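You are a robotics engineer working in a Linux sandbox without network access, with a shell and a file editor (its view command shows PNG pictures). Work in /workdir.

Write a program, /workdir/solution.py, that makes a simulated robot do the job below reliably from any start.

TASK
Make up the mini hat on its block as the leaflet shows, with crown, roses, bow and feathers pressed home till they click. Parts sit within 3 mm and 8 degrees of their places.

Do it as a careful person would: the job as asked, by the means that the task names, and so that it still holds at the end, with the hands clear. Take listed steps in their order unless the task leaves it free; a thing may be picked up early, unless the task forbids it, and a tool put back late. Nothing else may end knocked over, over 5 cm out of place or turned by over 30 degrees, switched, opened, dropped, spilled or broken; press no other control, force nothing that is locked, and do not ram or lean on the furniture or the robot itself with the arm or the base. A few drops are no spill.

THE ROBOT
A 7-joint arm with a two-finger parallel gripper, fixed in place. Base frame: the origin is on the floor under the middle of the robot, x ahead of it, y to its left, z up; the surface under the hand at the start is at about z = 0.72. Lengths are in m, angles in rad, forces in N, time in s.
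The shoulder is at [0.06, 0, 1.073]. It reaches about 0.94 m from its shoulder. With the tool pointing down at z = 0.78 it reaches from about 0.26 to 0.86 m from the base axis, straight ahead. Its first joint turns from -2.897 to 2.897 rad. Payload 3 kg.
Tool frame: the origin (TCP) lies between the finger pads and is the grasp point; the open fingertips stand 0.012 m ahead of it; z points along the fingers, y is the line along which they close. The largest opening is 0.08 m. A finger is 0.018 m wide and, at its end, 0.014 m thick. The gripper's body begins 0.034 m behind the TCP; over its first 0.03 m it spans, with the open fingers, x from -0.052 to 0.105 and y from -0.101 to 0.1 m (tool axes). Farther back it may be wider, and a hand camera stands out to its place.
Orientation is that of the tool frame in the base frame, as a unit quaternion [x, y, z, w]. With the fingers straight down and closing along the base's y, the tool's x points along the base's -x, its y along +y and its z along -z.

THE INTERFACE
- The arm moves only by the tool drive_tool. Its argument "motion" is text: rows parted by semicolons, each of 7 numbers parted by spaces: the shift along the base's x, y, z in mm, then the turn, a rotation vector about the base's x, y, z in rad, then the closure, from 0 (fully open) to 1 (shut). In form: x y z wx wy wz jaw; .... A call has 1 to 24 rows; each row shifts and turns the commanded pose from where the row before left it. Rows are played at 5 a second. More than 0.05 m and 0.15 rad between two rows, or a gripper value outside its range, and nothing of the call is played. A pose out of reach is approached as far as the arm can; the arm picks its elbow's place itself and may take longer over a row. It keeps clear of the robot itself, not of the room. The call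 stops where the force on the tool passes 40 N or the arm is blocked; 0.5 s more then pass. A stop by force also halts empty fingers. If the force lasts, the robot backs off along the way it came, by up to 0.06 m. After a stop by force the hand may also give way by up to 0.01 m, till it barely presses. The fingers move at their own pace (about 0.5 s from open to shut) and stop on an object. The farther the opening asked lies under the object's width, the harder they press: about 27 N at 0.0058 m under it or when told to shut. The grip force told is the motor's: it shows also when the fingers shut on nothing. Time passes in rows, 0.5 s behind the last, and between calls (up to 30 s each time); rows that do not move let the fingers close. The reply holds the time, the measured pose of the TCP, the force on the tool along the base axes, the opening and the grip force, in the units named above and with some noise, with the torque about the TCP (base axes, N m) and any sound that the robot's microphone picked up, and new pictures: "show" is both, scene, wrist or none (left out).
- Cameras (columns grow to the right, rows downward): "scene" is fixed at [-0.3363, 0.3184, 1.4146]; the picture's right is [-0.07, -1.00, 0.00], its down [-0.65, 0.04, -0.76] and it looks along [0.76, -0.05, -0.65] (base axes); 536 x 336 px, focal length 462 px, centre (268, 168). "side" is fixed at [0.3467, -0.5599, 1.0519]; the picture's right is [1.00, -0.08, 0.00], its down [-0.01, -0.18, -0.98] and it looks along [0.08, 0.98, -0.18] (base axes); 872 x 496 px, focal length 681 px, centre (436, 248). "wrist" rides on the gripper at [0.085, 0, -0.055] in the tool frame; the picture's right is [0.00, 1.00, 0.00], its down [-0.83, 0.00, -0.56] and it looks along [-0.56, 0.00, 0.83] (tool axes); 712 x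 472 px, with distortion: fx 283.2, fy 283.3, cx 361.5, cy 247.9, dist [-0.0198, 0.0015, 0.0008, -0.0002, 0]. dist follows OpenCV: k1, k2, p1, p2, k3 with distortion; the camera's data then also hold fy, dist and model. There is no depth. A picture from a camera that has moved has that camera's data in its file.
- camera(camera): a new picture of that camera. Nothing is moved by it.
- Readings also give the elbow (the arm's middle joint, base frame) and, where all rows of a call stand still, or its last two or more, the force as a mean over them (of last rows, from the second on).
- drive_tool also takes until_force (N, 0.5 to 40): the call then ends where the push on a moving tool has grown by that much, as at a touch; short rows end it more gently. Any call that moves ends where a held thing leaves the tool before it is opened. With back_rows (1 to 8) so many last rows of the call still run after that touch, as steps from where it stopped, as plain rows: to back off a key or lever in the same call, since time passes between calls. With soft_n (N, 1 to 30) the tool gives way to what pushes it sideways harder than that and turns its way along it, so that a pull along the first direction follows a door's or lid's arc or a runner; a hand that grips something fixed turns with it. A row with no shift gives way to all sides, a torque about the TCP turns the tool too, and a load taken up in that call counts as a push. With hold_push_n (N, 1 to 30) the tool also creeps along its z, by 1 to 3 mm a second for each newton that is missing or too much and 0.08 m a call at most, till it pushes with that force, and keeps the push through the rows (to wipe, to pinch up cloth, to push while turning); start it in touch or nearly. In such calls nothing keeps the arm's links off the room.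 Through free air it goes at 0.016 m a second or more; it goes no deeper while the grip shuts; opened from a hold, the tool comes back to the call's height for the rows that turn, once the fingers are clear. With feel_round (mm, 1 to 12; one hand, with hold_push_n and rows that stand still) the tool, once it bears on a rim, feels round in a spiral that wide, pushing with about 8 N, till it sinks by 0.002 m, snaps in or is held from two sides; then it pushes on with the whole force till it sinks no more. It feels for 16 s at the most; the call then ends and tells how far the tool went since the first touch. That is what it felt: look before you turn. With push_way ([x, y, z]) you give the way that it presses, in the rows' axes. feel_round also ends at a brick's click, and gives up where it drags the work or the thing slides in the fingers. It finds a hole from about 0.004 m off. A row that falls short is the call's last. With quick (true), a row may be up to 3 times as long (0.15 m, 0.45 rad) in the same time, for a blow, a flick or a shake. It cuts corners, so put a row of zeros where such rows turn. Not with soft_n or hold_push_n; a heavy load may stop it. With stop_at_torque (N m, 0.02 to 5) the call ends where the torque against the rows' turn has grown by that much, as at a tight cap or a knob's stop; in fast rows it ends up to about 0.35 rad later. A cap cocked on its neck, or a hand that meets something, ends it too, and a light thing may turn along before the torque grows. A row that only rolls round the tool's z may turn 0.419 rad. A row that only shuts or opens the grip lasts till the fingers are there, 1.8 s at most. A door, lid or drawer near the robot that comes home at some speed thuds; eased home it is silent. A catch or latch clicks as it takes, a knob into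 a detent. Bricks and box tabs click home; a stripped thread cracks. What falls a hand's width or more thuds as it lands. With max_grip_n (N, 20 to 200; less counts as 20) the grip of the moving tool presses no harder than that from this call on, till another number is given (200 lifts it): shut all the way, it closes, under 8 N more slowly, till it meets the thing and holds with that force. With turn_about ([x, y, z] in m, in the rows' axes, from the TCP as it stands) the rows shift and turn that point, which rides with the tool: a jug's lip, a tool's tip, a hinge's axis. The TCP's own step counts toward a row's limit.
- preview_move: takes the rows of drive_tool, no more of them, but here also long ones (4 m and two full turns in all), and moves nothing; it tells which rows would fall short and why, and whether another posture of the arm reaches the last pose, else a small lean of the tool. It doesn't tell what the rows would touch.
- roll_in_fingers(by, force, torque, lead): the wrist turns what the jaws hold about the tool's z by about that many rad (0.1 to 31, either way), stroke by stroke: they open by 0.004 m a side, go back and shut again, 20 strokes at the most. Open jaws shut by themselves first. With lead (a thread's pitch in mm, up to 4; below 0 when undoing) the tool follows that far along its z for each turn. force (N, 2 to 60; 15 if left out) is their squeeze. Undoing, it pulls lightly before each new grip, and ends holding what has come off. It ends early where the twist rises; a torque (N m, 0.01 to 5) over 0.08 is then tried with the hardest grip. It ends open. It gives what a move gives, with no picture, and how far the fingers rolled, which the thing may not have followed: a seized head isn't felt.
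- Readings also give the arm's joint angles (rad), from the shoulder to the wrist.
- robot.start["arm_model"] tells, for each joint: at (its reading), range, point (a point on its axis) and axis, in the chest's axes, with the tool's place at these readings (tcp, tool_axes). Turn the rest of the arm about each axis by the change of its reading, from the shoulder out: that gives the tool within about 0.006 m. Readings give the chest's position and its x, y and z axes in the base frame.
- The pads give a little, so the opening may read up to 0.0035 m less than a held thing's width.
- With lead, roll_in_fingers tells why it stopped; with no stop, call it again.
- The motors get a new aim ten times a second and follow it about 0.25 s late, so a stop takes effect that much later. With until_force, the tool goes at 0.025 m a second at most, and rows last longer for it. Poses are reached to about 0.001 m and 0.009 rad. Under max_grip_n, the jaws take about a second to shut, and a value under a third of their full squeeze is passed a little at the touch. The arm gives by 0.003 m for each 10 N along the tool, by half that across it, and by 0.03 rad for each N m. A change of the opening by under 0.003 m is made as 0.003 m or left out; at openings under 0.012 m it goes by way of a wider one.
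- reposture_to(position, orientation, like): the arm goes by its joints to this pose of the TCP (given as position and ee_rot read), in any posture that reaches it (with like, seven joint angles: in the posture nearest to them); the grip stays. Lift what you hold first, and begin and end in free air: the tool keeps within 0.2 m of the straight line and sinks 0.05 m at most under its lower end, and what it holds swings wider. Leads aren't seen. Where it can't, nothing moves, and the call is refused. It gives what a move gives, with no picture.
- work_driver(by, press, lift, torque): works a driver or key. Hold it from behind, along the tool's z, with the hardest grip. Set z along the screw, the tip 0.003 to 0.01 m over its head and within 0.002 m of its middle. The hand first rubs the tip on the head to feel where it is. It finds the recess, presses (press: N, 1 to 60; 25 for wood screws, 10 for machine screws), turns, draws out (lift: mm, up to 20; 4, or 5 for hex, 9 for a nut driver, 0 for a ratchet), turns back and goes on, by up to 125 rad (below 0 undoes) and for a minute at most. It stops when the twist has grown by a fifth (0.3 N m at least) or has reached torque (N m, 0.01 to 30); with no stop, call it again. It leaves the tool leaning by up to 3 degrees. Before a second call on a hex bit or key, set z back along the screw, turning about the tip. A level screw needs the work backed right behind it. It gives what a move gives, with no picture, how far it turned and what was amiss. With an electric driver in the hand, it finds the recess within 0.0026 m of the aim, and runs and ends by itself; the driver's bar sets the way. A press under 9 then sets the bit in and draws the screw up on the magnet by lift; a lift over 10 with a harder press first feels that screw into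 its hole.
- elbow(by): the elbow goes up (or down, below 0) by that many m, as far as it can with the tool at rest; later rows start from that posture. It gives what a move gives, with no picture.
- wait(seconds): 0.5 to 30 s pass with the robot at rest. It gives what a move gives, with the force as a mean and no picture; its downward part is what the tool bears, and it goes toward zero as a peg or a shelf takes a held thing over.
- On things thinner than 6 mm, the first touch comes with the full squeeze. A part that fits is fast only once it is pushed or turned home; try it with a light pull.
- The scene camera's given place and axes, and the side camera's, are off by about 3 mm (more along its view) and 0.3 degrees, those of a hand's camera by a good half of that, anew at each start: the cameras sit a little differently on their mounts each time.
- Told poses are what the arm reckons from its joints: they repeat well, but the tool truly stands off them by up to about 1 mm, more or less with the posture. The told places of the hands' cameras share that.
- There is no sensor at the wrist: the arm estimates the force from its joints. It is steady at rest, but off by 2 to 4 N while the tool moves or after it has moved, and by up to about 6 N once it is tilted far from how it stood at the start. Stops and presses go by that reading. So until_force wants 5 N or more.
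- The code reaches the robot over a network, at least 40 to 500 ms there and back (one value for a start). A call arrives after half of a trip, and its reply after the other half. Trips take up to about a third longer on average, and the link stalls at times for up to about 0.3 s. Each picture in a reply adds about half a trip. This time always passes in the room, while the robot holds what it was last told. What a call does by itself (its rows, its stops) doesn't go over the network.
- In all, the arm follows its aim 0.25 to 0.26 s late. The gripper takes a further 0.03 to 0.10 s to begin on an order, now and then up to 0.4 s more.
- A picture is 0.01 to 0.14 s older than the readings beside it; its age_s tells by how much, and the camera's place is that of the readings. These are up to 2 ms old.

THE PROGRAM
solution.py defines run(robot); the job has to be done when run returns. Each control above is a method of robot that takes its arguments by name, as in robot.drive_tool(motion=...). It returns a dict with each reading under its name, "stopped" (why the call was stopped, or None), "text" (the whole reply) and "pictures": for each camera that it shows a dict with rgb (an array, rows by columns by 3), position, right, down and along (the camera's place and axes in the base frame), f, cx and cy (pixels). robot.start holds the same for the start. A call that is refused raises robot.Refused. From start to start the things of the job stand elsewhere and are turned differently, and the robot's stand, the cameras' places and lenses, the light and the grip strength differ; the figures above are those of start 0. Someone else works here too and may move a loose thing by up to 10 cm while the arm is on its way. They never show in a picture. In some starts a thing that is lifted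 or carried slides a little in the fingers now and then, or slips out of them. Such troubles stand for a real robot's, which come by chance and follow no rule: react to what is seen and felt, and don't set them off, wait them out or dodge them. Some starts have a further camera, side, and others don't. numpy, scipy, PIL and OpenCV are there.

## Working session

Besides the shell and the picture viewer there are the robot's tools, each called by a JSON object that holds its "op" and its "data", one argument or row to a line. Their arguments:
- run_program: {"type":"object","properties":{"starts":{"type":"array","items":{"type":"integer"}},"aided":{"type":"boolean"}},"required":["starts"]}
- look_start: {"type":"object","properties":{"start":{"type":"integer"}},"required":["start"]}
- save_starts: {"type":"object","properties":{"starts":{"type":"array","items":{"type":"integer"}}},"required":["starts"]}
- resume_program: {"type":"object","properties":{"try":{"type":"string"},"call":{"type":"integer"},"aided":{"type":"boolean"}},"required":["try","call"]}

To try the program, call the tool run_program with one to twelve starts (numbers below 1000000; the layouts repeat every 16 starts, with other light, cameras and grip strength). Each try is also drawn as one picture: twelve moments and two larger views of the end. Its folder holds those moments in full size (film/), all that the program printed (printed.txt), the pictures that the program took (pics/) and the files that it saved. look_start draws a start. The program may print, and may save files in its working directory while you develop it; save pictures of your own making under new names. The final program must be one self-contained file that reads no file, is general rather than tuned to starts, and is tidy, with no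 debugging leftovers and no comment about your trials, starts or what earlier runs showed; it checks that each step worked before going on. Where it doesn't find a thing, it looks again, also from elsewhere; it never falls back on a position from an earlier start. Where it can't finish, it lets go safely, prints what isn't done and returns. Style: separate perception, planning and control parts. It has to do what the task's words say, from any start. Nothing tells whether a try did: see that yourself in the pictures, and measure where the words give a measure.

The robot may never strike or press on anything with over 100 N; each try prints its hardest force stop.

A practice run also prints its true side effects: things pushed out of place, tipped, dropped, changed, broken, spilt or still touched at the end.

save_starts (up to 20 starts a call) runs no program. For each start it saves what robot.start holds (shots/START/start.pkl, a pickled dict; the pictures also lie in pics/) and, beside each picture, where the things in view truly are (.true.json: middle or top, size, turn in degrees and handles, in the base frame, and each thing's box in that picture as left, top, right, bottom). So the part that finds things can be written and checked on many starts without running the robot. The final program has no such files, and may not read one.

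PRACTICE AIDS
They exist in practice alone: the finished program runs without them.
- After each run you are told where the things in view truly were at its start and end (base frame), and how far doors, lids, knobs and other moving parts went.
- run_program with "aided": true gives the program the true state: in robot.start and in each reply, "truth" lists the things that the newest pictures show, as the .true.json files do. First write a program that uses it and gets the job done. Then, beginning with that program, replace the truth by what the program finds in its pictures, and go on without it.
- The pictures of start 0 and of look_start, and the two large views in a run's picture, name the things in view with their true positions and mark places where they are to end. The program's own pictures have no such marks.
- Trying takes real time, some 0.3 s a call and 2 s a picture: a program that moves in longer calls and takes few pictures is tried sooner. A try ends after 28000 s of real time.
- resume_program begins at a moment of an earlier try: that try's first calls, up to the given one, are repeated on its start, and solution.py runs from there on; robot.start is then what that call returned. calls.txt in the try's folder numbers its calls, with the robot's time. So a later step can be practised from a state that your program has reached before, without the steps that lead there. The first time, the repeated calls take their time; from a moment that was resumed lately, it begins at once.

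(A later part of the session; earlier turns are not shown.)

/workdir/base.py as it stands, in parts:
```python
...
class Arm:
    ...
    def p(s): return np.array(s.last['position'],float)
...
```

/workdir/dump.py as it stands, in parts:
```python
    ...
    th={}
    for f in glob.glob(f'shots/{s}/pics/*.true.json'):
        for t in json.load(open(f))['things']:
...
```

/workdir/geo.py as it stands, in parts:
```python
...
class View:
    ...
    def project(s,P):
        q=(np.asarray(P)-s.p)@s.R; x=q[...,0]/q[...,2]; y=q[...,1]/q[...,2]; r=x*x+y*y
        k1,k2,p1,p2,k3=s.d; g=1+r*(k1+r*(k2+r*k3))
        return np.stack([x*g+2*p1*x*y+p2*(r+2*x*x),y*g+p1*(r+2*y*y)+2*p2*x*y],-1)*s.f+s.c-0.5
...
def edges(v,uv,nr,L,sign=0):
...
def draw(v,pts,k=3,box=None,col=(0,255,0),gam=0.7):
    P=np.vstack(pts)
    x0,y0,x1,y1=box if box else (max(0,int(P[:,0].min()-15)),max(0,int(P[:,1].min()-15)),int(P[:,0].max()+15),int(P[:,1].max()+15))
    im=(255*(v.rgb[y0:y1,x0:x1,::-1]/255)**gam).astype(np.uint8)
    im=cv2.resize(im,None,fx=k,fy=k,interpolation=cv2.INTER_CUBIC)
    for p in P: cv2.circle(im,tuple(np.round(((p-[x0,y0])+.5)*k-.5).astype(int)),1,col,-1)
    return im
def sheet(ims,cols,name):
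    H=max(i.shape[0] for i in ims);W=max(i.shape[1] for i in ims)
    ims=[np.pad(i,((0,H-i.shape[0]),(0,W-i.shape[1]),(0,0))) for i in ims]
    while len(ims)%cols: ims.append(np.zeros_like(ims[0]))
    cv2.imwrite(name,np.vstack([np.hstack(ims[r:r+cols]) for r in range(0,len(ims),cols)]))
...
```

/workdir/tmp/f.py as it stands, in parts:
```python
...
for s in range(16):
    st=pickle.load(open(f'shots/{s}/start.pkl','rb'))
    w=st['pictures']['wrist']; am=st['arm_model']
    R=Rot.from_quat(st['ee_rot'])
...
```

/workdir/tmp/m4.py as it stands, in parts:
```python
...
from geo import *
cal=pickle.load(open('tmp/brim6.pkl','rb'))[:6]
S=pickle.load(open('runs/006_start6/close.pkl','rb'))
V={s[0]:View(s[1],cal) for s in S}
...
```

View /workdir/tmp/a.png

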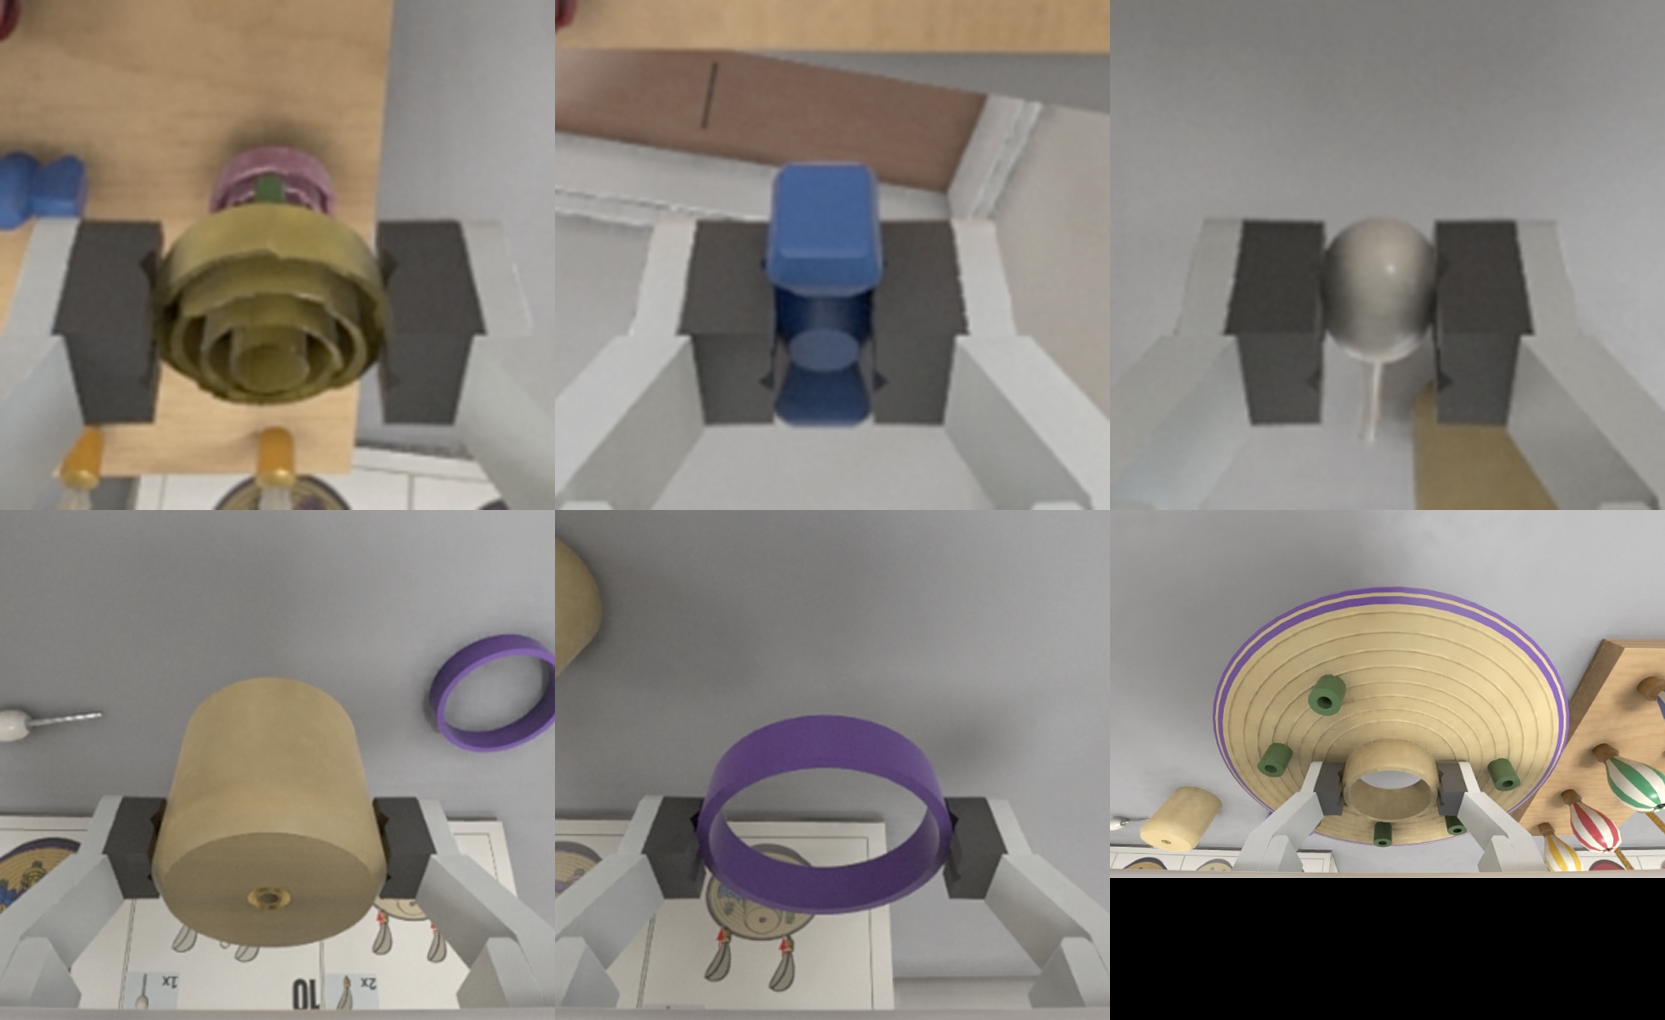

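```bash
cd /workdir; cat > tmp/m5.py <<'E'
import sys; sys.path.insert(0,'.')
from geo import *
np.set_printoptions(precision=2,suppress=True,linewidth=160)
cal=pickle.load(open('tmp/brim6.pkl','rb'))[:6]
S=pickle.load(open('runs/006_start6/close.pkl','rb'))
idx=[0,1,2,3,4,8,12,16,20,24]
V=[View(S[i][1],cal) for i in idx]; G=[S[i][4] for i in idx]
def segs(x,g):
    # corners: A tip inner, B tip outer, C shoulder outer, D back outer, E back inner ; x = (xB,yB,zB,xC,yC,zC,xD,yD,zD)
    out=[]
    for s in (-1,1):
        B,C,D=[np.array([p[0],s*(g/2+p[1]),p[2]]) for p in x.reshape(3,3)]
        A=B-[0,s*0.006,0]; E=D-[0,s*0.005,0]
        ctr=(B+D)/2-[0,s*.004,0]
        for P,Q in ((A,B),(B,C),(C,D),(D,E)):
            out.append((P+(Q-P)*np.linspace(.18,.82,10)[:,None],ctr))
    return out
x=np.array([9,8,12, 9,8,-6, -9,8,-6])/1000.
for L in (8,5,3,2):
    obs=[]
    for v,g in zip(V,G):
        for P,c in segs(x,g):
            uv=v.project(v.pt+P@v.Rt.T); t=uv[-1]-uv[0]; n=np.array([t[1],-t[0]])/np.linalg.norm(t)
            if n@(uv.mean(0)-v.project(v.pt+v.Rt@c))<0: n=-n
            n=np.tile(n,(len(uv),1)); d,s=edges(v,uv,n,L,1); obs.append((uv+n*d[:,None],n))
    x0=x.copy()
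    def res(y):
        r=[];k=0
        for v,g in zip(V,G):
            for P,c in segs(y,g):
                e,n=obs[k];k+=1; r.append(np.sum((v.project(v.pt+P@v.Rt.T)-e)*n,1))
        return np.concatenate(r+[(y-x0)*100])
    s=least_squares(res,x,x_scale=.001,loss='cauchy',f_scale=L/6); x=s.x
    print(x*1000,np.median(abs(s.fun)))
print(s.fun[:-9].reshape(len(V),8,10).mean(2))
sheet([draw(V[i],[V[i].project(V[i].pt+P@V[i].Rt.T) for P,c in segs(x,G[i])],k=3) for i in (0,2)],1,'tmp/a.png')
E
python3 tmp/m5.py
```

```text
[ 7.28  9.98 10.72 10.55  8.65 -5.06 -6.81  7.53 -6.66] 0.19257631964164557
[ 7.74  9.91 10.37 10.37  8.66 -5.07 -6.83  7.53 -6.64] 0.19909254796130496
[ 7.77  9.89 10.34 10.29  8.7  -5.02 -6.82  7.53 -6.64] 0.1957776527825923
[ 7.83  9.85 10.29 10.22  8.74 -4.98 -6.8   7.52 -6.65] 0.19829023626484626
[[-0.23 -0.08 -0.19  0.37  0.25  0.29 -0.04 -0.72]
 [-0.11 -0.24 -0.18  0.4  -0.22  0.   -0.02 -0.11]
 [ 0.02 -0.1   0.03  0.26 -0.03 -0.04  0.27 -0.57]
 [ 0.16  0.03  0.3   0.12 -0.05  0.05  0.49 -0.03]
 [-0.18 -0.28 -0.14  0.3   0.15 -0.01  0.06 -0.16]
 [-0.16 -0.23  0.03  0.15  0.05  0.    0.32 -0.13]
 [-0.28  0.08  0.01 -0.4   0.45  0.5   0.23 -0.19]
 [-0.28 -0.15 -0.12  0.28  0.34  0.33  0.09 -0.4 ]
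 [-0.2  -0.13 -0.17  0.29  0.34  0.15  0.11 -0.24]
 [-0.14 -0.15 -0.13  0.2   0.17 -0.08  0.13 -0.15]]
```

View /workdir/tmp/a.png

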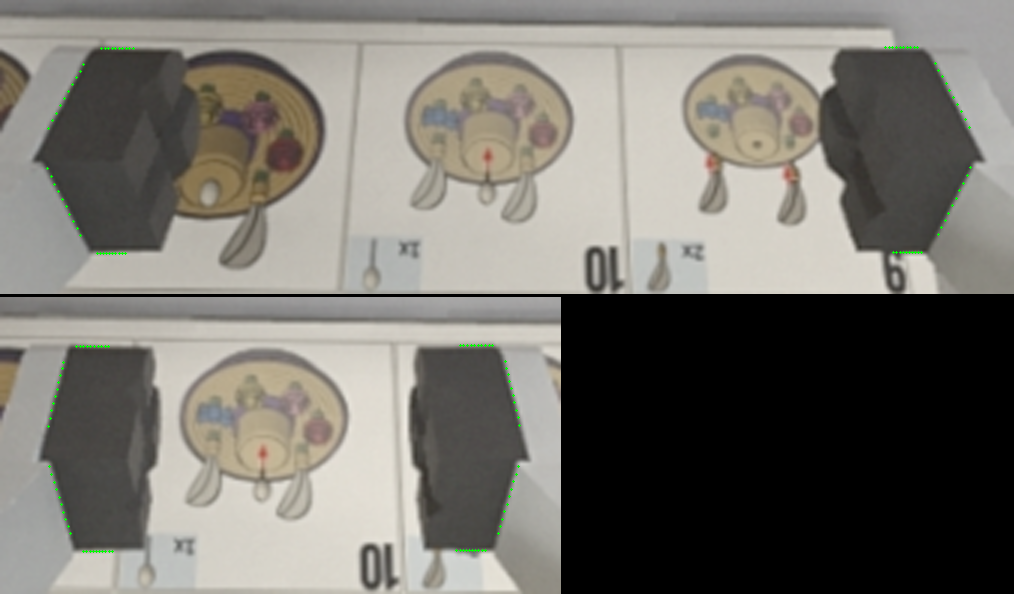

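```bash
cd /workdir; cat > tmp/lay.py <<'E'
import sys; sys.path.insert(0,'.')
from geo import *
import json,glob
def truth(s):
    th={}
    for f in glob.glob(f'shots/{s}/pics/*.true.json'):
        for t in json.load(open(f))['things']: th[(t['name'],tuple(t['centre']))]=t
    return list(th.values())
if __name__=='__main__':
  ims=[]
  for s in range(16):
    st=pickle.load(open(f'shots/{s}/start.pkl','rb'))
    sh=np.array(st['chest position'])+st['arm_model']['point'][0]
    T=truth(s)
    print(s,sh.round(3),st['chest axes'][0],{t['name'].split()[-1]:round(float(np.hypot(*(np.array(t['centre'][:2])-sh[:2]))),2) for t in T if 'hat' in t['name'] and 'leaf' not in t['name']})
    c=np.mean([t['centre'] for t in T if t['name'] in('hat block','straw hat brim','hat bow','hat band')],0)
    v=View(st['pictures']['scene']); a=np.arctan2(c[1],c[0]-.06)
    xs=np.arange(-.5,.5,.0025); ys=np.arange(.35,-.35,-.0025)
    P=np.array([c[0],c[1],.72])+xs[None,:,None]*np.array([np.sin(a),-np.cos(a),0])+ys[:,None,None]*np.array([np.cos(a),np.sin(a),0])
    uv=v.project(P).astype(np.float32); im=cv2.remap(v.rgb[...,::-1].copy(),uv[...,0],uv[...,1],cv2.INTER_LINEAR)
    r=np.hypot(P[...,0]-sh[0],P[...,1]-sh[1]); im[abs(r-.79)<.0015]=(0,0,255); im[abs(r-.3)<.0015]=(0,255,255)
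    cv2.putText(im,str(s),(5,25),0,1,(0,255,0),2); ims.append(im)
  sheet(ims,4,'tmp/a.png')
E
python3 tmp/lay.py
```

```text
0 [0.06  0.    1.073] [1.0, 0.0002, 0.0] {'block': 0.38, 'brim': 0.41, 'band': 0.6, 'hatpin': 0.63, 'crown': 0.57, 'feather': 0.67, 'rose': 0.48, 'bow': 0.56}
1 [0.06  0.    1.073] [1.0, 0.0, 0.0] {'block': 0.56, 'brim': 0.54, 'band': 0.77, 'hatpin': 0.41, 'crown': 0.4, 'feather': 0.68, 'rose': 0.49, 'bow': 0.56}
2 [ 0.06  -0.     1.073] [1.0, 0.0002, 0.0] {'block': 0.53, 'brim': 0.62, 'band': 0.5, 'hatpin': 0.36, 'crown': 0.41, 'feather': 0.61, 'rose': 0.43, 'bow': 0.49}
3 [0.06  0.    1.073] [1.0, 0.0, 0.0] {'block': 0.48, 'brim': 0.49, 'band': 0.4, 'hatpin': 0.61, 'crown': 0.52, 'feather': 0.63, 'rose': 0.44, 'bow': 0.52}
4 [0.06  0.    1.073] [1.0, 0.0002, 0.0] {'block': 0.54, 'brim': 0.56, 'band': 0.72, 'hatpin': 0.53, 'crown': 0.39, 'feather': 0.63, 'rose': 0.44, 'bow': 0.51}
5 [0.06  0.    1.073] [1.0, 0.0, 0.0] {'block': 0.47, 'brim': 0.43, 'band': 0.6, 'hatpin': 0.45, 'crown': 0.63, 'feather': 0.74, 'rose': 0.58, 'bow': 0.66}
6 [0.06  0.    1.073] [1.0, -0.0004, 0.0] {'block': 0.4, 'brim': 0.54, 'band': 0.64, 'hatpin': 0.61, 'crown': 0.58, 'feather': 0.66, 'rose': 0.47, 'bow': 0.55}
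7 [0.06  0.    1.073] [1.0, 0.0002, 0.0] {'block': 0.51, 'brim': 0.58, 'band': 0.81, 'hatpin': 0.45, 'crown': 0.69, 'feather': 0.67, 'rose': 0.5, 'bow': 0.58}
8 [ 0.06  -0.     1.073] [1.0, 0.0, 0.0] {'block': 0.48, 'brim': 0.45, 'band': 0.75, 'hatpin': 0.42, 'crown': 0.6, 'feather': 0.69, 'rose': 0.5, 'bow': 0.57}
9 [ 0.06  -0.     1.073] [1.0, 0.0, 0.0] {'block': 0.65, 'brim': 0.64, 'band': 0.53, 'hatpin': 0.84, 'crown': 0.58, 'feather': 0.77, 'rose': 0.59, 'bow': 0.67}
10 [0.06  0.    1.073] [1.0, 0.0002, 0.0] {'block': 0.4, 'brim': 0.53, 'band': 0.66, 'hatpin': 0.63, 'crown': 0.55, 'feather': 0.57, 'rose': 0.39, 'bow': 0.45}
11 [ 0.06  -0.     1.073] [1.0, 0.0, 0.0] {'block': 0.5, 'brim': 0.55, 'band': 0.7, 'hatpin': 0.75, 'crown': 0.72, 'feather': 0.68, 'rose': 0.5, 'bow': 0.58}
12 [ 0.06  -0.     1.073] [1.0, 0.0, 0.0] {'block': 0.62, 'brim': 0.87, 'band': 0.74, 'hatpin': 0.66, 'crown': 0.69, 'feather': 0.52, 'rose': 0.43, 'bow': 0.42}
13 [0.06  0.    1.073] [1.0, 0.0002, 0.0] {'block': 0.58, 'brim': 0.57, 'band': 0.7, 'hatpin': 0.78, 'crown': 0.71, 'feather': 0.74, 'rose': 0.55, 'bow': 0.63}
14 [0.06  0.    1.073] [1.0, 0.0, 0.0] {'block': 0.64, 'brim': 0.55, 'band': 0.7, 'hatpin': 0.77, 'crown': 0.78, 'feather': 0.76, 'rose': 0.56, 'bow': 0.65}
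15 [ 0.06  -0.     1.073] [1.0, 0.0002, 0.0] {'block': 0.48, 'brim': 0.5, 'band': 0.72, 'hatpin': 0.65, 'crown': 0.65, 'feather': 0.6, 'rose': 0.42, 'bow': 0.48}
```

View /workdir/tmp/a.png

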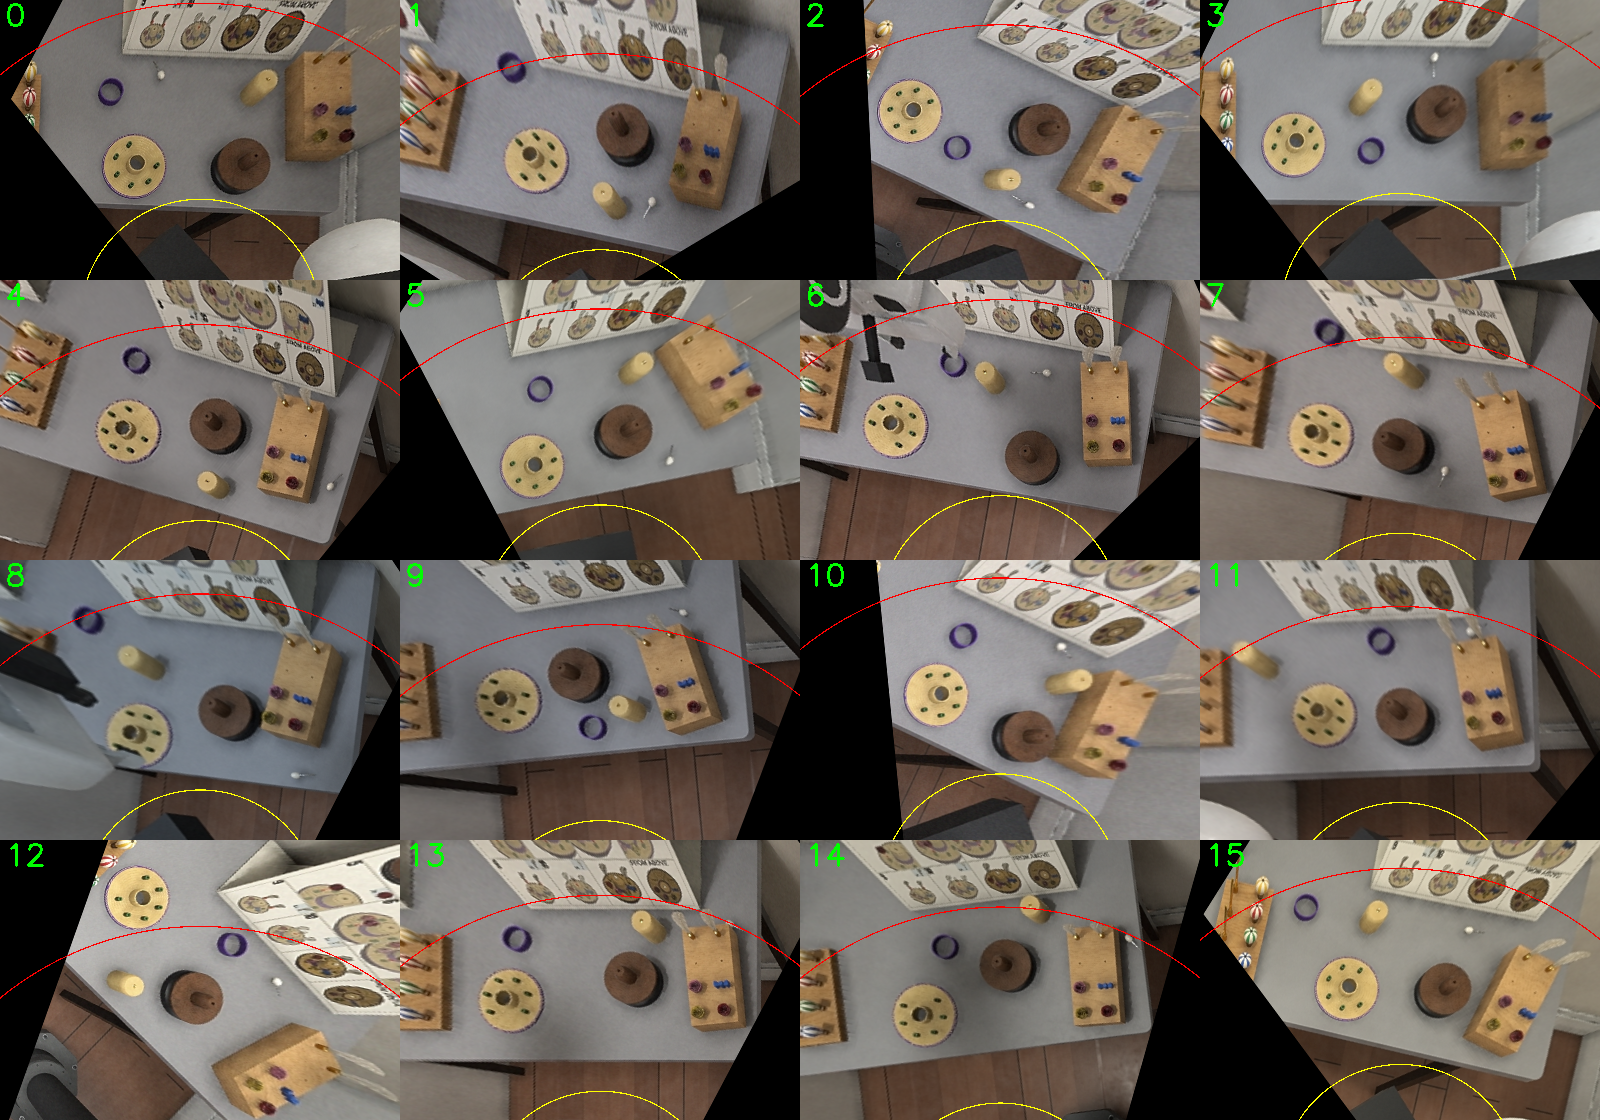

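```bash
cd /workdir; cat > src/00_head.py <<'E'
"""Makes up the mini hat on its block, in the order of the leaflet.

Sections: poses and part models, perception, planning, control, the job.
Lengths are in m, angles in rad, poses are 4x4 matrices in the base frame.
"""
from dataclasses import dataclass, field

import cv2
import numpy as np
from scipy.ndimage import gaussian_filter1d, map_coordinates
from scipy.optimize import least_squares
from scipy.spatial import cKDTree
from scipy.spatial.transform import Rotation

MM = 0.001
DEG = np.pi / 180
TABLE_Z = 0.72
UP = np.array([0.0, 0.0, 1.0])
SHOULDER = np.array([0.06, 0.0, 1.073])
FINGERS_DOWN = np.diag([-1.0, 1.0, -1.0])


class Trouble(Exception):
    """A step did not work out."""


class Dropped(Trouble):
    """The held part has left the fingers."""


# ======================================================================================
# Poses
# ======================================================================================

def turn(vector):
    return Rotation.from_rotvec(vector).as_matrix()


def rotvec(matrix):
    return Rotation.from_matrix(matrix).as_rotvec()


def pose(position=(0, 0, 0), axes=None):
    result = np.eye(4)
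    result[:3, 3] = position
    if axes is not None:
        result[:3, :3] = axes
    return result


def upright(position, yaw=0.0):
    return pose(position, turn(UP * yaw))


def inverse(frame):
    return pose(-frame[:3, 3] @ frame[:3, :3], frame[:3, :3].T)


def apply(frame, points):
    return np.asarray(points) @ frame[:3, :3].T + frame[:3, 3]


def shifted(frame, shift):
    return pose(frame[:3, 3] + shift, frame[:3, :3])


def unit(vector):
    return vector / np.maximum(np.linalg.norm(vector, axis=-1, keepdims=True), 1e-12)


def heading(angle):
    return np.array([np.cos(angle), np.sin(angle), 0.0])


def wrap(angle, low=-np.pi):
    return (angle - low) % (2 * np.pi) + low


def swing(start, end):
    """Rotation vector of the shortest turn from one direction to another."""
    normal = np.cross(start, end)
    return unit(normal) * np.arctan2(np.linalg.norm(normal), start @ end)


def yaw_of(frame):
    axes = turn(swing(frame[:3, 2], UP)) @ frame[:3, :3]
    return np.arctan2(axes[1, 0], axes[0, 0])


def tilt_of(frame):
    return np.arccos(np.clip(frame[2, 2], -1, 1))


def bearing(point):
    """Direction from the shoulder to a point, seen from above."""
    return np.arctan2(point[1] - SHOULDER[1], point[0] - SHOULDER[0])


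def tool_axes(yaw, lean=(0, 0, 0)):
    """Fingers down, turned by yaw about the vertical, then leaned by a rotation vector."""
    return turn(lean) @ turn(UP * yaw) @ FINGERS_DOWN


def tool_angles(tool):
    """Inverse of tool_axes; the yaw is unwrapped to the range that the last joint covers."""
    lean = swing(-UP, tool[:3, 2])
    axes = turn(-lean) @ tool[:3, :3] @ FINGERS_DOWN
    outward = bearing(tool[:3, 3])
    return outward + wrap(np.arctan2(axes[1, 0], axes[0, 0]) - outward, -2.355), lean


def glide(start, end, step, turn_step=0.12):
    """Tool poses after start up to end: a straight line that turns the way the wrist can."""
    (yaw0, lean0), (yaw1, lean1) = tool_angles(start), tool_angles(end)
    shift = end[:3, 3] - start[:3, 3]
    angle = np.hypot(yaw1 - yaw0, np.linalg.norm(lean1 - lean0))
    count = int(max(1, np.ceil(np.linalg.norm(shift) / step), np.ceil(angle / turn_step)))
    return [pose(start[:3, 3] + shift * s, tool_axes(yaw0 + (yaw1 - yaw0) * s, lean0 + (lean1 - lean0) * s))
            for s in np.arange(1, count + 1) / count]
E
cat > src/t_survey.py <<'E'
import pickle
def rows_of(start,poses,jaw):
    out=[]
    for p in poses:
        out.append(' '.join('%.5f'%v for v in [*(p[:3,3]-start[:3,3])*1000,*rotvec(p[:3,:3]@start[:3,:3].T),jaw])); start=p
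    return out
def run(robot):
    cur=[pose(robot.start['position'],Rotation.from_quat(robot.start['ee_rot']).as_matrix())]
    def go(T):
        rows=rows_of(cur[0],glide(cur[0],T,0.045)+[T],0); cur[0]=T
        while rows:
            r=robot.drive_tool(motion=';'.join(rows[:24])); rows=rows[24:]
            if r['stopped']: print(r['stopped'])
    sc=robot.start['pictures']['scene']
    aim=sc['position']+sc['along']*(TABLE_Z-sc['position'][2])/sc['along'][2]
    b=bearing(aim); print(aim,np.degrees(b),np.hypot(*(aim-SHOULDER)[:2]))
    S=[]
    for a in b+np.arange(-36,49,12)*DEG:
        p=SHOULDER+heading(a)*0.48; p[2]=1.03
        go(pose(p,tool_axes(a,heading(a+np.pi/2)*12*DEG)))
        S.append(robot.camera(camera='wrist')['pictures']['wrist'])
    pickle.dump((S,robot.start.get('truth')),open('survey.pkl','wb'))
    T=pose(SHOULDER+[0.85,0,-0.3],tool_axes(0))
    print(robot.preview_move(motion=';'.join(rows_of(cur[0],[shifted(cur[0],[0,0,-.1]),T],0))))
    print(robot.preview_move(motion=';'.join(rows_of(cur[0],[shifted(cur[0],[0,0,-.1])],0))))
E
cat src/00_head.py src/t_survey.py > solution.py
```

```text
(no output)
```

{"op": "run_program", "data": {
  "starts": [0,9,12,14],
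  "aided": true
}}

```text
start 0: the program ran to its end; ended at 14 s after 18 calls; force stops 0; side effects: none; picture: runs/007_start0/film.png
truly, at the start (base frame, m): hat block middle [0.374, 0.213, 0.749], turned -43.0 degrees; straw hat brim middle [0.195, 0.391, 0.729], turned -80.0 degrees; hat band middle [0.275, 0.565, 0.726], turned 63.0 degrees; pearl hatpin middle [0.4, 0.526, 0.725], turned -23.0 degrees; straw hat crown middle [0.53, 0.323, 0.743], turned -170.0 degrees; hat feather middle [0.645, 0.273, 0.799], turned -43.0 degrees; hat rose middle [0.562, 0.104, 0.769], turned -43.0 degrees; hat rose middle [0.559, 0.189, 0.769], turned -43.0 degrees; hat rose middle [0.518, 0.145, 0.769], turned -43.0 degrees; hat bow middle [0.603, 0.149, 0.768], turned -43.0 degrees; hat feather middle [0.689, 0.232, 0.799], turned -43.0 degrees; trimmings block middle [0.601, 0.191, 0.742], turned -43.0 degrees
truly, at the end (base frame, m): hat block middle [0.374, 0.213, 0.749], turned -43.0 degrees; straw hat brim middle [0.195, 0.391, 0.729], turned -80.0 degrees; hat band middle [0.275, 0.565, 0.726], turned 63.0 degrees; pearl hatpin middle [0.4, 0.526, 0.725], turned -23.0 degrees; straw hat crown middle [0.53, 0.323, 0.743], turned -170.0 degrees; hat feather middle [0.645, 0.273, 0.799], turned -43.0 degrees; hat rose middle [0.562, 0.104, 0.769], turned -43.0 degrees; hat rose middle [0.559, 0.189, 0.769], turned -43.0 degrees; hat rose middle [0.518, 0.145, 0.769], turned -43.0 degrees; hat bow middle [0.603, 0.149, 0.768], turned -43.0 degrees; hat feather middle [0.689, 0.232, 0.799], turned -43.0 degrees; little balloon middle [0.003, 0.583, 0.763], turned -45.0 degrees; little balloon middle [0.046, 0.626, 0.763], turned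 -45.0 degrees; little balloon middle [0.088, 0.668, 0.763], turned -45.0 degrees; brass pole middle [-0.04, 0.627, 0.788], turned -45.0 degrees; brass pole middle [0.002, 0.67, 0.788], turned -45.0 degrees
'size': [0.013, 0.013, 0.122], 'yaw': -45.0, 'tilt': 0, 'foot_top_z': [0.727, 0.849]}], 'pictures': {}}
{'stopped': None, 'text': 'every row is in reach', 'every row is in reach': '', 'truth': [{'name': 'hat block', 'centre': [0.374, 0.213, 0.749], 'size': [0.124, 0.124, 0.058], 'yaw': -43.0, 'tilt': 0, 'foot_top_z': [0.72, 0.778]}, {'name': 'straw hat brim', 'centre': [0.195, 0.391, 0.729], 'size': [0.16, 0.16, 0.018], 'yaw': -80.0, 'tilt': 0, 'foot_top_z': [0.72, 0.738]}, {'name': 'hat band', 'centre': [0.275, 0.565, 0.726], 'size': [0.058, 0.058, 0.013], 'yaw': 63.0, 'tilt': 0, 'foot_top_z': [0.72, 0.733]}, {'name': 'pearl hatpin', 'centre': [0.4, 0.526, 0.725], 'size': [0.015, 0.015, 0.055], 'yaw': -23.0, 'tilt': 82, 'foot_top_z': [0.712, 0.738]}, {'name': 'straw hat crown', 'centre': [0.53, 0.323, 0.743], 'size': [0.051, 0.051, 0.046], 'yaw': -170.0, 'tilt': 0, 'foot_top_z': [0.72, 0.766]}, {'name': 'hat feather', 'centre': [0.645, 0.273, 0.799], 'size': [0.033, 0.012, 0.089], 'yaw': -43.0, 'tilt': 0, 'foot_top_z': [0.755, 0.844]}, {'name': 'hat rose', 'centre': [0.562, 0.104, 0.769], 'size': [0.027, 0.027, 0.028], 'yaw': -43.0, 'tilt': 0, 'foot_top_z': [0.755, 0.783]}, {'name': 'hat rose', 'centre': [0.559, 0.189, 0.769], 'size': [0.027, 0.027, 0.028], 'yaw': -43.0, 'tilt': 0, 'foot_top_z': [0.755, 0.783]}, {'name': 'hat rose', 'centre': [0.518, 0.145, 0.769], 'size': [0.027, 0.027, 0.028], 'yaw': -43.0, 'tilt': 0, 'foot_top_z': [0.755, 0.783]}, {'name': 'hat bow', 'centre': [0.603, 0.149, 0.768], 'size': [0.033, 0.012, 0.026], 'yaw': -43.0, 'tilt': 0, 'foot_top_z':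 [0.755, 0.781]}, {'name': 'hat feather', 'centre': [0.689, 0.232, 0.799], 'size': [0.033, 0.012, 0.089], 'yaw': -43.0, 'tilt': 0, 'foot_top_z': [0.755, 0.844]}, {'name': 'little balloon', 'centre': [0.003, 0.583, 0.763], 'size': [0.031, 0.031, 0.05], 'yaw': -45.0, 'tilt': 0, 'foot_top_z': [0.738, 0.788]}, {'name': 'little balloon', 'centre': [0.046, 0.626, 0.763], 'size': [0.031, 0.031, 0.05], 'yaw': -45.0, 'tilt': 0, 'foot_top_z': [0.738, 0.788]}, {'name': 'little balloon', 'centre': [0.088, 0.668, 0.763], 'size': [0.031, 0.031, 0.05], 'yaw': -45.0, 'tilt': 0, 'foot_top_z': [0.738, 0.788]}, {'name': 'brass pole', 'centre': [-0.04, 0.627, 0.788], 'size': [0.013, 0.013, 0.122], 'yaw': -45.0, 'tilt': 0, 'foot_top_z': [0.727, 0.849]}, {'name': 'brass pole', 'centre': [0.002, 0.67, 0.788], 'size': [0.013, 0.013, 0.122], 'yaw': -45.0, 'tilt': 0, 'foot_top_z': [0.727, 0.849]}], 'pictures': {}}

start 9: the program ran to its end; ended at 19 s after 18 calls; force stops 0; side effects: none; picture: runs/007_start9/film.png
truly, at the start (base frame, m): hat block middle [0.089, 0.654, 0.749], turned -180.0 degrees; straw hat brim middle [-0.104, 0.616, 0.729], turned -28.0 degrees; hat band middle [0.102, 0.529, 0.726], turned 131.0 degrees; pearl hatpin middle [0.337, 0.795, 0.725], turned 66.0 degrees; straw hat crown middle [0.206, 0.559, 0.743], turned 66.0 degrees; hat feather middle [0.297, 0.697, 0.799], turned 13.0 degrees; hat rose middle [0.389, 0.534, 0.769], turned 13.0 degrees; hat rose middle [0.317, 0.579, 0.769], turned 13.0 degrees; hat rose middle [0.331, 0.52, 0.769], turned 13.0 degrees; hat bow middle [0.376, 0.592, 0.768], turned 13.0 degrees; hat feather middle [0.355, 0.711, 0.799], turned 13.0 degrees; little balloon middle [-0.31, 0.565, 0.763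], turned 0.0 degrees; little balloon middle [-0.31, 0.625, 0.763], turned 0.0 degrees; brass pole middle [-0.372, 0.565, 0.788], turned 0.0 degrees; brass pole middle [-0.372, 0.625, 0.788], turned 0.0 degrees; little balloon middle [-0.31, 0.685, 0.763], turned 0.0 degrees
truly, at the end (base frame, m): hat block middle [0.089, 0.654, 0.749], turned -180.0 degrees; straw hat brim middle [-0.104, 0.616, 0.729], turned -28.0 degrees; hat band middle [0.102, 0.529, 0.726], turned 131.0 degrees; pearl hatpin middle [0.337, 0.795, 0.725], turned 66.0 degrees; straw hat crown middle [0.206, 0.559, 0.743], turned 66.0 degrees; hat feather middle [0.297, 0.697, 0.799], turned 13.0 degrees; hat rose middle [0.389, 0.534, 0.769], turned 13.0 degrees; hat rose middle [0.317, 0.579, 0.769], turned 13.0 degrees; hat rose middle [0.331, 0.52, 0.769], turned 13.0 degrees; hat bow middle [0.376, 0.592, 0.768], turned 13.0 degrees; hat feather middle [0.355, 0.711, 0.799], turned 13.0 degrees; little balloon middle [-0.31, 0.565, 0.763], turned 0.0 degrees; brass pole middle [-0.372, 0.565, 0.788], turned 0.0 degrees; little balloon middle [-0.31, 0.625, 0.763], turned 0.0 degrees; brass pole middle [-0.372, 0.625, 0.788], turned 0.0 degrees; little balloon middle [-0.31, 0.685, 0.763], turned 0.0 degrees
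ture of the arm reaches the last pose)", 'would fall short': "row 1 (row 1: the arm would meet the robot's body; short by 0.076 m and 0.0 rad; another posture of the arm reaches the last pose)", 'truth': [{'name': 'hat block', 'centre': [0.089, 0.654, 0.749], 'size': [0.124, 0.124, 0.058], 'yaw': -180.0, 'tilt': 0, 'foot_top_z': [0.72, 0.778]}, {'name': 'straw hat brim', 'centre': [-0.104, 0.616, 0.729], 'size': [0.16, 0.16, 0.018], 'yaw': -28.0, 'tilt': 0, 'foot_top_z': [0.72, 0.738]}, {'name': 'hat band', 'centre': [0.102, 0.529, 0.726], 'size': [0.058, 0.058, 0.013], 'yaw': 131.0, 'tilt': 0, 'foot_top_z': [0.72, 0.733]}, {'name': 'pearl hatpin', 'centre': [0.337, 0.795, 0.725], 'size': [0.015, 0.015, 0.055], 'yaw': 66.0, 'tilt': 82, 'foot_top_z': [0.712, 0.738]}, {'name': 'straw hat crown', 'centre': [0.206, 0.559, 0.743], 'size': [0.051, 0.051, 0.046], 'yaw': 66.0, 'tilt': 0, 'foot_top_z': [0.72, 0.766]}, {'name': 'hat feather', 'centre': [0.297, 0.697, 0.799], 'size': [0.033, 0.012, 0.089], 'yaw': 13.0, 'tilt': 0, 'foot_top_z': [0.755, 0.844]}, {'name': 'hat rose', 'centre': [0.389, 0.534, 0.769], 'size': [0.027, 0.027, 0.028], 'yaw': 13.0, 'tilt': 0, 'foot_top_z': [0.755, 0.783]}, {'name': 'hat rose', 'centre': [0.317, 0.579, 0.769], 'size': [0.027, 0.027, 0.028], 'yaw': 13.0, 'tilt': 0, 'foot_top_z': [0.755, 0.783]}, {'name': 'hat rose', 'centre': [0.331, 0.52, 0.769], 'size': [0.027, 0.027, 0.028], 'yaw': 13.0, 'tilt': 0, 'foot_top_z': [0.755, 0.783]}, {'name': 'hat bow', 'centre': [0.376, 0.592, 0.768], 'size': [0.033, 0.012, 0.026], 'yaw': 13.0, 'tilt': 0, 'foot_top_z': [0.755, 0.781]}, {'name': 'hat feather', 'centre': [0.355, 0.711, 0.799], 'size': [0.033, 0.012, 0.089], 'yaw': 13.0, 'tilt': 0, 'foot_top_z': [0.755, 0.844]}, {'name': 'little balloon', 'centre':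 [-0.31, 0.565, 0.763], 'size': [0.031, 0.031, 0.05], 'yaw': 0.0, 'tilt': 0, 'foot_top_z': [0.738, 0.788]}, {'name': 'brass pole', 'centre': [-0.372, 0.565, 0.788], 'size': [0.013, 0.013, 0.122], 'yaw': 0.0, 'tilt': 0, 'foot_top_z': [0.727, 0.849]}, {'name': 'little balloon', 'centre': [-0.31, 0.625, 0.763], 'size': [0.031, 0.031, 0.05], 'yaw': 0.0, 'tilt': 0, 'foot_top_z': [0.738, 0.788]}, {'name': 'brass pole', 'centre': [-0.372, 0.625, 0.788], 'size': [0.013, 0.013, 0.122], 'yaw': 0.0, 'tilt': 0, 'foot_top_z': [0.727, 0.849]}, {'name': 'little balloon', 'centre': [-0.31, 0.685, 0.763], 'size': [0.031, 0.031, 0.05], 'yaw': 0.0, 'tilt': 0, 'foot_top_z': [0.738, 0.788]}], 'pictures': {}}

start 12: the program ran to its end; ended at 14 s after 18 calls; force stops 0; side effects: none; picture: runs/007_start12/film.png
truly, at the start (base frame, m): hat block middle [0.468, 0.465, 0.749], turned -92.0 degrees; straw hat brim middle [0.556, 0.719, 0.729], turned -7.0 degrees; hat band middle [0.635, 0.473, 0.726], turned -19.0 degrees; pearl hatpin middle [0.64, 0.316, 0.725], turned 160.0 degrees; straw hat crown middle [0.375, 0.61, 0.743], turned 63.0 degrees; hat feather middle [0.573, 0.2, 0.799], turned -108.0 degrees; hat rose middle [0.385, 0.204, 0.769], turned -108.0 degrees; hat rose middle [0.461, 0.243, 0.769], turned -108.0 degrees; hat rose middle [0.403, 0.262, 0.769], turned -108.0 degrees; hat bow middle [0.442, 0.186, 0.768], turned -108.0 degrees; hat feather middle [0.555, 0.143, 0.799], turned -108.0 degrees; trimmings block middle [0.48, 0.206, 0.742], turned -108.0 degrees; mini hat leaflet middle [0.793, 0.377, 0.853], turned -92.0 degrees
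truly, at the end (base frame, m): hat block middle [0.468, 0.465, 0.749], turned -92.0 degrees; straw hat brim middle [0.556, 0.719, 0.729], turned -7.0 degrees; hat band middle [0.635, 0.473, 0.726], turned -19.0 degrees; pearl hatpin middle [0.64, 0.316, 0.725], turned 160.0 degrees; straw hat crown middle [0.375, 0.61, 0.743], turned 63.0 degrees; hat feather middle [0.573, 0.2, 0.799], turned -108.0 degrees; hat rose middle [0.385, 0.204, 0.769], turned -108.0 degrees; hat rose middle [0.461, 0.243, 0.769], turned -108.0 degrees; hat rose middle [0.403, 0.262, 0.769], turned -108.0 degrees; hat bow middle [0.442, 0.186, 0.768], turned -108.0 degrees; hat feather middle [0.555, 0.143, 0.799], turned -108.0 degrees
.799], 'size': [0.033, 0.012, 0.089], 'yaw': -108.0, 'tilt': 0, 'foot_top_z': [0.755, 0.844]}, {'name': 'hat rose', 'centre': [0.385, 0.204, 0.769], 'size': [0.027, 0.027, 0.028], 'yaw': -108.0, 'tilt': 0, 'foot_top_z': [0.755, 0.783]}, {'name': 'hat rose', 'centre': [0.461, 0.243, 0.769], 'size': [0.027, 0.027, 0.028], 'yaw': -108.0, 'tilt': 0, 'foot_top_z': [0.755, 0.783]}, {'name': 'hat rose', 'centre': [0.403, 0.262, 0.769], 'size': [0.027, 0.027, 0.028], 'yaw': -108.0, 'tilt': 0, 'foot_top_z': [0.755, 0.783]}, {'name': 'hat bow', 'centre': [0.442, 0.186, 0.768], 'size': [0.033, 0.012, 0.026], 'yaw': -108.0, 'tilt': 0, 'foot_top_z': [0.755, 0.781]}, {'name': 'hat feather', 'centre': [0.555, 0.143, 0.799], 'size': [0.033, 0.012, 0.089], 'yaw': -108.0, 'tilt': 0, 'foot_top_z': [0.755, 0.844]}], 'pictures': {}}
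{'stopped': None, 'text': 'every row is in reach', 'every row is in reach': '', 'truth': [{'name': 'hat block', 'centre': [0.468, 0.465, 0.749], 'size': [0.124, 0.124, 0.058], 'yaw': -92.0, 'tilt': 0, 'foot_top_z': [0.72, 0.778]}, {'name': 'straw hat brim', 'centre': [0.556, 0.719, 0.729], 'size': [0.16, 0.16, 0.018], 'yaw': -7.0, 'tilt': 0, 'foot_top_z': [0.72, 0.738]}, {'name': 'hat band', 'centre': [0.635, 0.473, 0.726], 'size': [0.058, 0.058, 0.013], 'yaw': -19.0, 'tilt': 0, 'foot_top_z': [0.72, 0.733]}, {'name': 'pearl hatpin', 'centre': [0.64, 0.316, 0.725], 'size': [0.015, 0.015, 0.055], 'yaw': 160.0, 'tilt': 82, 'foot_top_z': [0.712, 0.738]}, {'name': 'straw hat crown', 'centre': [0.375, 0.61, 0.743], 'size': [0.051, 0.051, 0.046], 'yaw': 63.0, 'tilt': 0, 'foot_top_z': [0.72, 0.766]}, {'name': 'hat feather', 'centre': [0.573, 0.2, 0.799], 'size': [0.033, 0.012, 0.089], 'yaw': -108.0, 'tilt': 0, 'foot_top_z': [0.755, 0.844]}, {'name': 'hat rose', 'centre': [0.385, 0.204, 0.769], 'size': [0.027, 0.027, 0.028], 'yaw': -108.0, 'tilt': 0, 'foot_top_z': [0.755, 0.783]}, {'name': 'hat rose', 'centre': [0.461, 0.243, 0.769], 'size': [0.027, 0.027, 0.028], 'yaw': -108.0, 'tilt': 0, 'foot_top_z': [0.755, 0.783]}, {'name': 'hat rose', 'centre': [0.403, 0.262, 0.769], 'size': [0.027, 0.027, 0.028], 'yaw': -108.0, 'tilt': 0, 'foot_top_z': [0.755, 0.783]}, {'name': 'hat bow', 'centre': [0.442, 0.186, 0.768], 'size': [0.033, 0.012, 0.026], 'yaw': -108.0, 'tilt': 0, 'foot_top_z': [0.755, 0.781]}, {'name': 'hat feather', 'centre': [0.555, 0.143, 0.799], 'size': [0.033, 0.012, 0.089], 'yaw': -108.0, 'tilt': 0, 'foot_top_z': [0.755, 0.844]}], 'pictures': {}}

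start 14: the program ran to its end; ended at 15 s after 18 calls; force stops 0; side effects: none; picture: runs/007_start14/film.png
truly, at the start (base frame, m): hat block middle [0.582, 0.368, 0.749], turned -116.0 degrees; straw hat brim middle [0.355, 0.467, 0.729], turned -43.0 degrees; hat band middle [0.522, 0.527, 0.726], turned 48.0 degrees; pearl hatpin middle [0.816, 0.162, 0.725], turned 176.0 degrees; straw hat crown middle [0.732, 0.395, 0.743], turned 149.0 degrees; hat feather middle [0.745, 0.253, 0.799], turned -48.0 degrees; hat rose middle [0.647, 0.093, 0.769], turned -48.0 degrees; hat rose middle [0.652, 0.178, 0.769], turned -48.0 degrees; hat rose middle [0.607, 0.138, 0.769], turned -48.0 degrees; hat bow middle [0.692, 0.133, 0.768], turned -48.0 degrees; hat feather middle [0.786, 0.209, 0.799], turned -48.0 degrees; little balloon middle [0.18, 0.619, 0.763], turned -45.0 degrees; little balloon middle [0.223, 0.661, 0.763], turned -45.0 degrees; little balloon middle [0.265, 0.704, 0.763], turned -45.0 degrees; brass pole middle [0.136, 0.663, 0.788], turned -45.0 degrees; little balloon middle [0.308, 0.746, 0.763], turned -45.0 degrees
truly, at the end (base frame, m): hat block middle [0.582, 0.368, 0.749], turned -116.0 degrees; straw hat brim middle [0.355, 0.467, 0.729], turned -43.0 degrees; hat band middle [0.522, 0.527, 0.726], turned 48.0 degrees; pearl hatpin middle [0.816, 0.162, 0.725], turned 176.0 degrees; straw hat crown middle [0.732, 0.395, 0.743], turned 149.0 degrees; hat feather middle [0.745, 0.253, 0.799], turned -48.0 degrees; hat rose middle [0.647, 0.093, 0.769], turned -48.0 degrees; hat rose middle [0.652, 0.178, 0.769], turned -48.0 degrees; hat rose middle [0.607, 0.138, 0.769], turned -48.0 degrees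; hat bow middle [0.692, 0.133, 0.768], turned -48.0 degrees; hat feather middle [0.786, 0.209, 0.799], turned -48.0 degrees; little balloon middle [0.18, 0.619, 0.763], turned -45.0 degrees; brass pole middle [0.136, 0.663, 0.788], turned -45.0 degrees; little balloon middle [0.223, 0.661, 0.763], turned -45.0 degrees; brass pole middle [0.179, 0.705, 0.788], turned -45.0 degrees; little balloon middle [0.265, 0.704, 0.763], turned -45.0 degrees
ize': [0.031, 0.031, 0.05], 'yaw': -45.0, 'tilt': 0, 'foot_top_z': [0.738, 0.788]}], 'pictures': {}}
{'stopped': None, 'text': 'every row is in reach', 'every row is in reach': '', 'truth': [{'name': 'hat block', 'centre': [0.582, 0.368, 0.749], 'size': [0.124, 0.124, 0.058], 'yaw': -116.0, 'tilt': 0, 'foot_top_z': [0.72, 0.778]}, {'name': 'straw hat brim', 'centre': [0.355, 0.467, 0.729], 'size': [0.16, 0.16, 0.018], 'yaw': -43.0, 'tilt': 0, 'foot_top_z': [0.72, 0.738]}, {'name': 'hat band', 'centre': [0.522, 0.527, 0.726], 'size': [0.058, 0.058, 0.013], 'yaw': 48.0, 'tilt': 0, 'foot_top_z': [0.72, 0.733]}, {'name': 'pearl hatpin', 'centre': [0.816, 0.162, 0.725], 'size': [0.015, 0.015, 0.055], 'yaw': 176.0, 'tilt': 82, 'foot_top_z': [0.712, 0.738]}, {'name': 'straw hat crown', 'centre': [0.732, 0.395, 0.743], 'size': [0.051, 0.051, 0.046], 'yaw': 149.0, 'tilt': 0, 'foot_top_z': [0.72, 0.766]}, {'name': 'hat feather', 'centre': [0.745, 0.253, 0.799], 'size': [0.033, 0.012, 0.089], 'yaw': -48.0, 'tilt': 0, 'foot_top_z': [0.755, 0.844]}, {'name': 'hat rose', 'centre': [0.647, 0.093, 0.769], 'size': [0.027, 0.027, 0.028], 'yaw': -48.0, 'tilt': 0, 'foot_top_z': [0.755, 0.783]}, {'name': 'hat rose', 'centre': [0.652, 0.178, 0.769], 'size': [0.027, 0.027, 0.028], 'yaw': -48.0, 'tilt': 0, 'foot_top_z': [0.755, 0.783]}, {'name': 'hat rose',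 'centre': [0.607, 0.138, 0.769], 'size': [0.027, 0.027, 0.028], 'yaw': -48.0, 'tilt': 0, 'foot_top_z': [0.755, 0.783]}, {'name': 'hat bow', 'centre': [0.692, 0.133, 0.768], 'size': [0.033, 0.012, 0.026], 'yaw': -48.0, 'tilt': 0, 'foot_top_z': [0.755, 0.781]}, {'name': 'hat feather', 'centre': [0.786, 0.209, 0.799], 'size': [0.033, 0.012, 0.089], 'yaw': -48.0, 'tilt': 0, 'foot_top_z': [0.755, 0.844]}, {'name': 'little balloon', 'centre': [0.18, 0.619, 0.763], 'size': [0.031, 0.031, 0.05], 'yaw': -45.0, 'tilt': 0, 'foot_top_z': [0.738, 0.788]}, {'name': 'brass pole', 'centre': [0.136, 0.663, 0.788], 'size': [0.013, 0.013, 0.122], 'yaw': -45.0, 'tilt': 0, 'foot_top_z': [0.727, 0.849]}, {'name': 'little balloon', 'centre': [0.223, 0.661, 0.763], 'size': [0.031, 0.031, 0.05], 'yaw': -45.0, 'tilt': 0, 'foot_top_z': [0.738, 0.788]}, {'name': 'brass pole', 'centre': [0.179, 0.705, 0.788], 'size': [0.013, 0.013, 0.122], 'yaw': -45.0, 'tilt': 0, 'foot_top_z': [0.727, 0.849]}, {'name': 'little balloon', 'centre': [0.265, 0.704, 0.763], 'size': [0.031, 0.031, 0.05], 'yaw': -45.0, 'tilt': 0, 'foot_top_z': [0.738, 0.788]}], 'pictures': {}}
```

```bash
cd /workdir; for s in 0 9 12 14; do cut -c1-420 runs/007_start$s/printed.txt | sed "s/, 'truth.*//" | sed "s/', 'would.*//"; done; cat > tmp/s1.py <<'E'
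import sys; sys.path.insert(0,'.')
from geo import *
ims=[]
for s in (0,9,12,14):
    S,_=pickle.load(open(f'runs/007_start{s}/survey.pkl','rb'))
    ims+=[cv2.resize(S[i]['rgb'][::-1,::-1,::-1].copy(),None,fx=.56,fy=.56,interpolation=cv2.INTER_AREA) for i in (7,5,2,0)]
sheet(ims,4,'tmp/a.png')
E
python3 tmp/s1.py
```

```text
[0.4705489  0.26424764 0.72      ] 32.76714511785146 0.48823888481986594
{'stopped': None, 'text': 'would fall short: row 2 (row 2: the arm is stretched; short by 0.06 m and 0.087 rad; no clear posture reaches the last pose from here)
{'stopped': None, 'text': 'every row is in reach', 'every row is in reach': ''
[-0.00273694  0.65197204  0.72      ] 95.49644468016676 0.6549835596451749
{'stopped': None, 'text': "would fall short: row 1, 2 (row 1: the arm would meet the robot's body; short by 0.076 m and 0.0 rad; no clear posture reaches the last pose from here)", 'would fall short': "row 1, 2 (row 1: the arm would meet the robot's body; short by 0.076 m and 0.0 rad; no clear posture reaches the last pose from here)"
{'stopped': None, 'text': "would fall short: row 1 (row 1: the arm would meet the robot's body; short by 0.076 m and 0.0 rad; another posture of the arm reaches the last pose)", 'would fall short': "row 1 (row 1: the arm would meet the robot's body; short by 0.076 m and 0.0 rad; another posture of the arm reaches the last pose)"
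[0.52506973 0.28214855 0.72      ] 31.24435478250335 0.5439647541359085
{'stopped': None, 'text': 'would fall short: row 2 (row 2: the arm is stretched; short by 0.06 m and 0.087 rad; no clear posture reaches the last pose from here)
{'stopped': None, 'text': 'every row is in reach', 'every row is in reach': ''
[0.48660214 0.38218525 0.72      ] 41.85659534877269 0.5727608134445445
{'stopped': None, 'text': 'would fall short: row 2 (row 2: the arm is stretched; short by 0.058 m and 0.105 rad; no clear posture reaches the last pose from here)
{'stopped': None, 'text': 'every row is in reach', 'every row is in reach': ''
```

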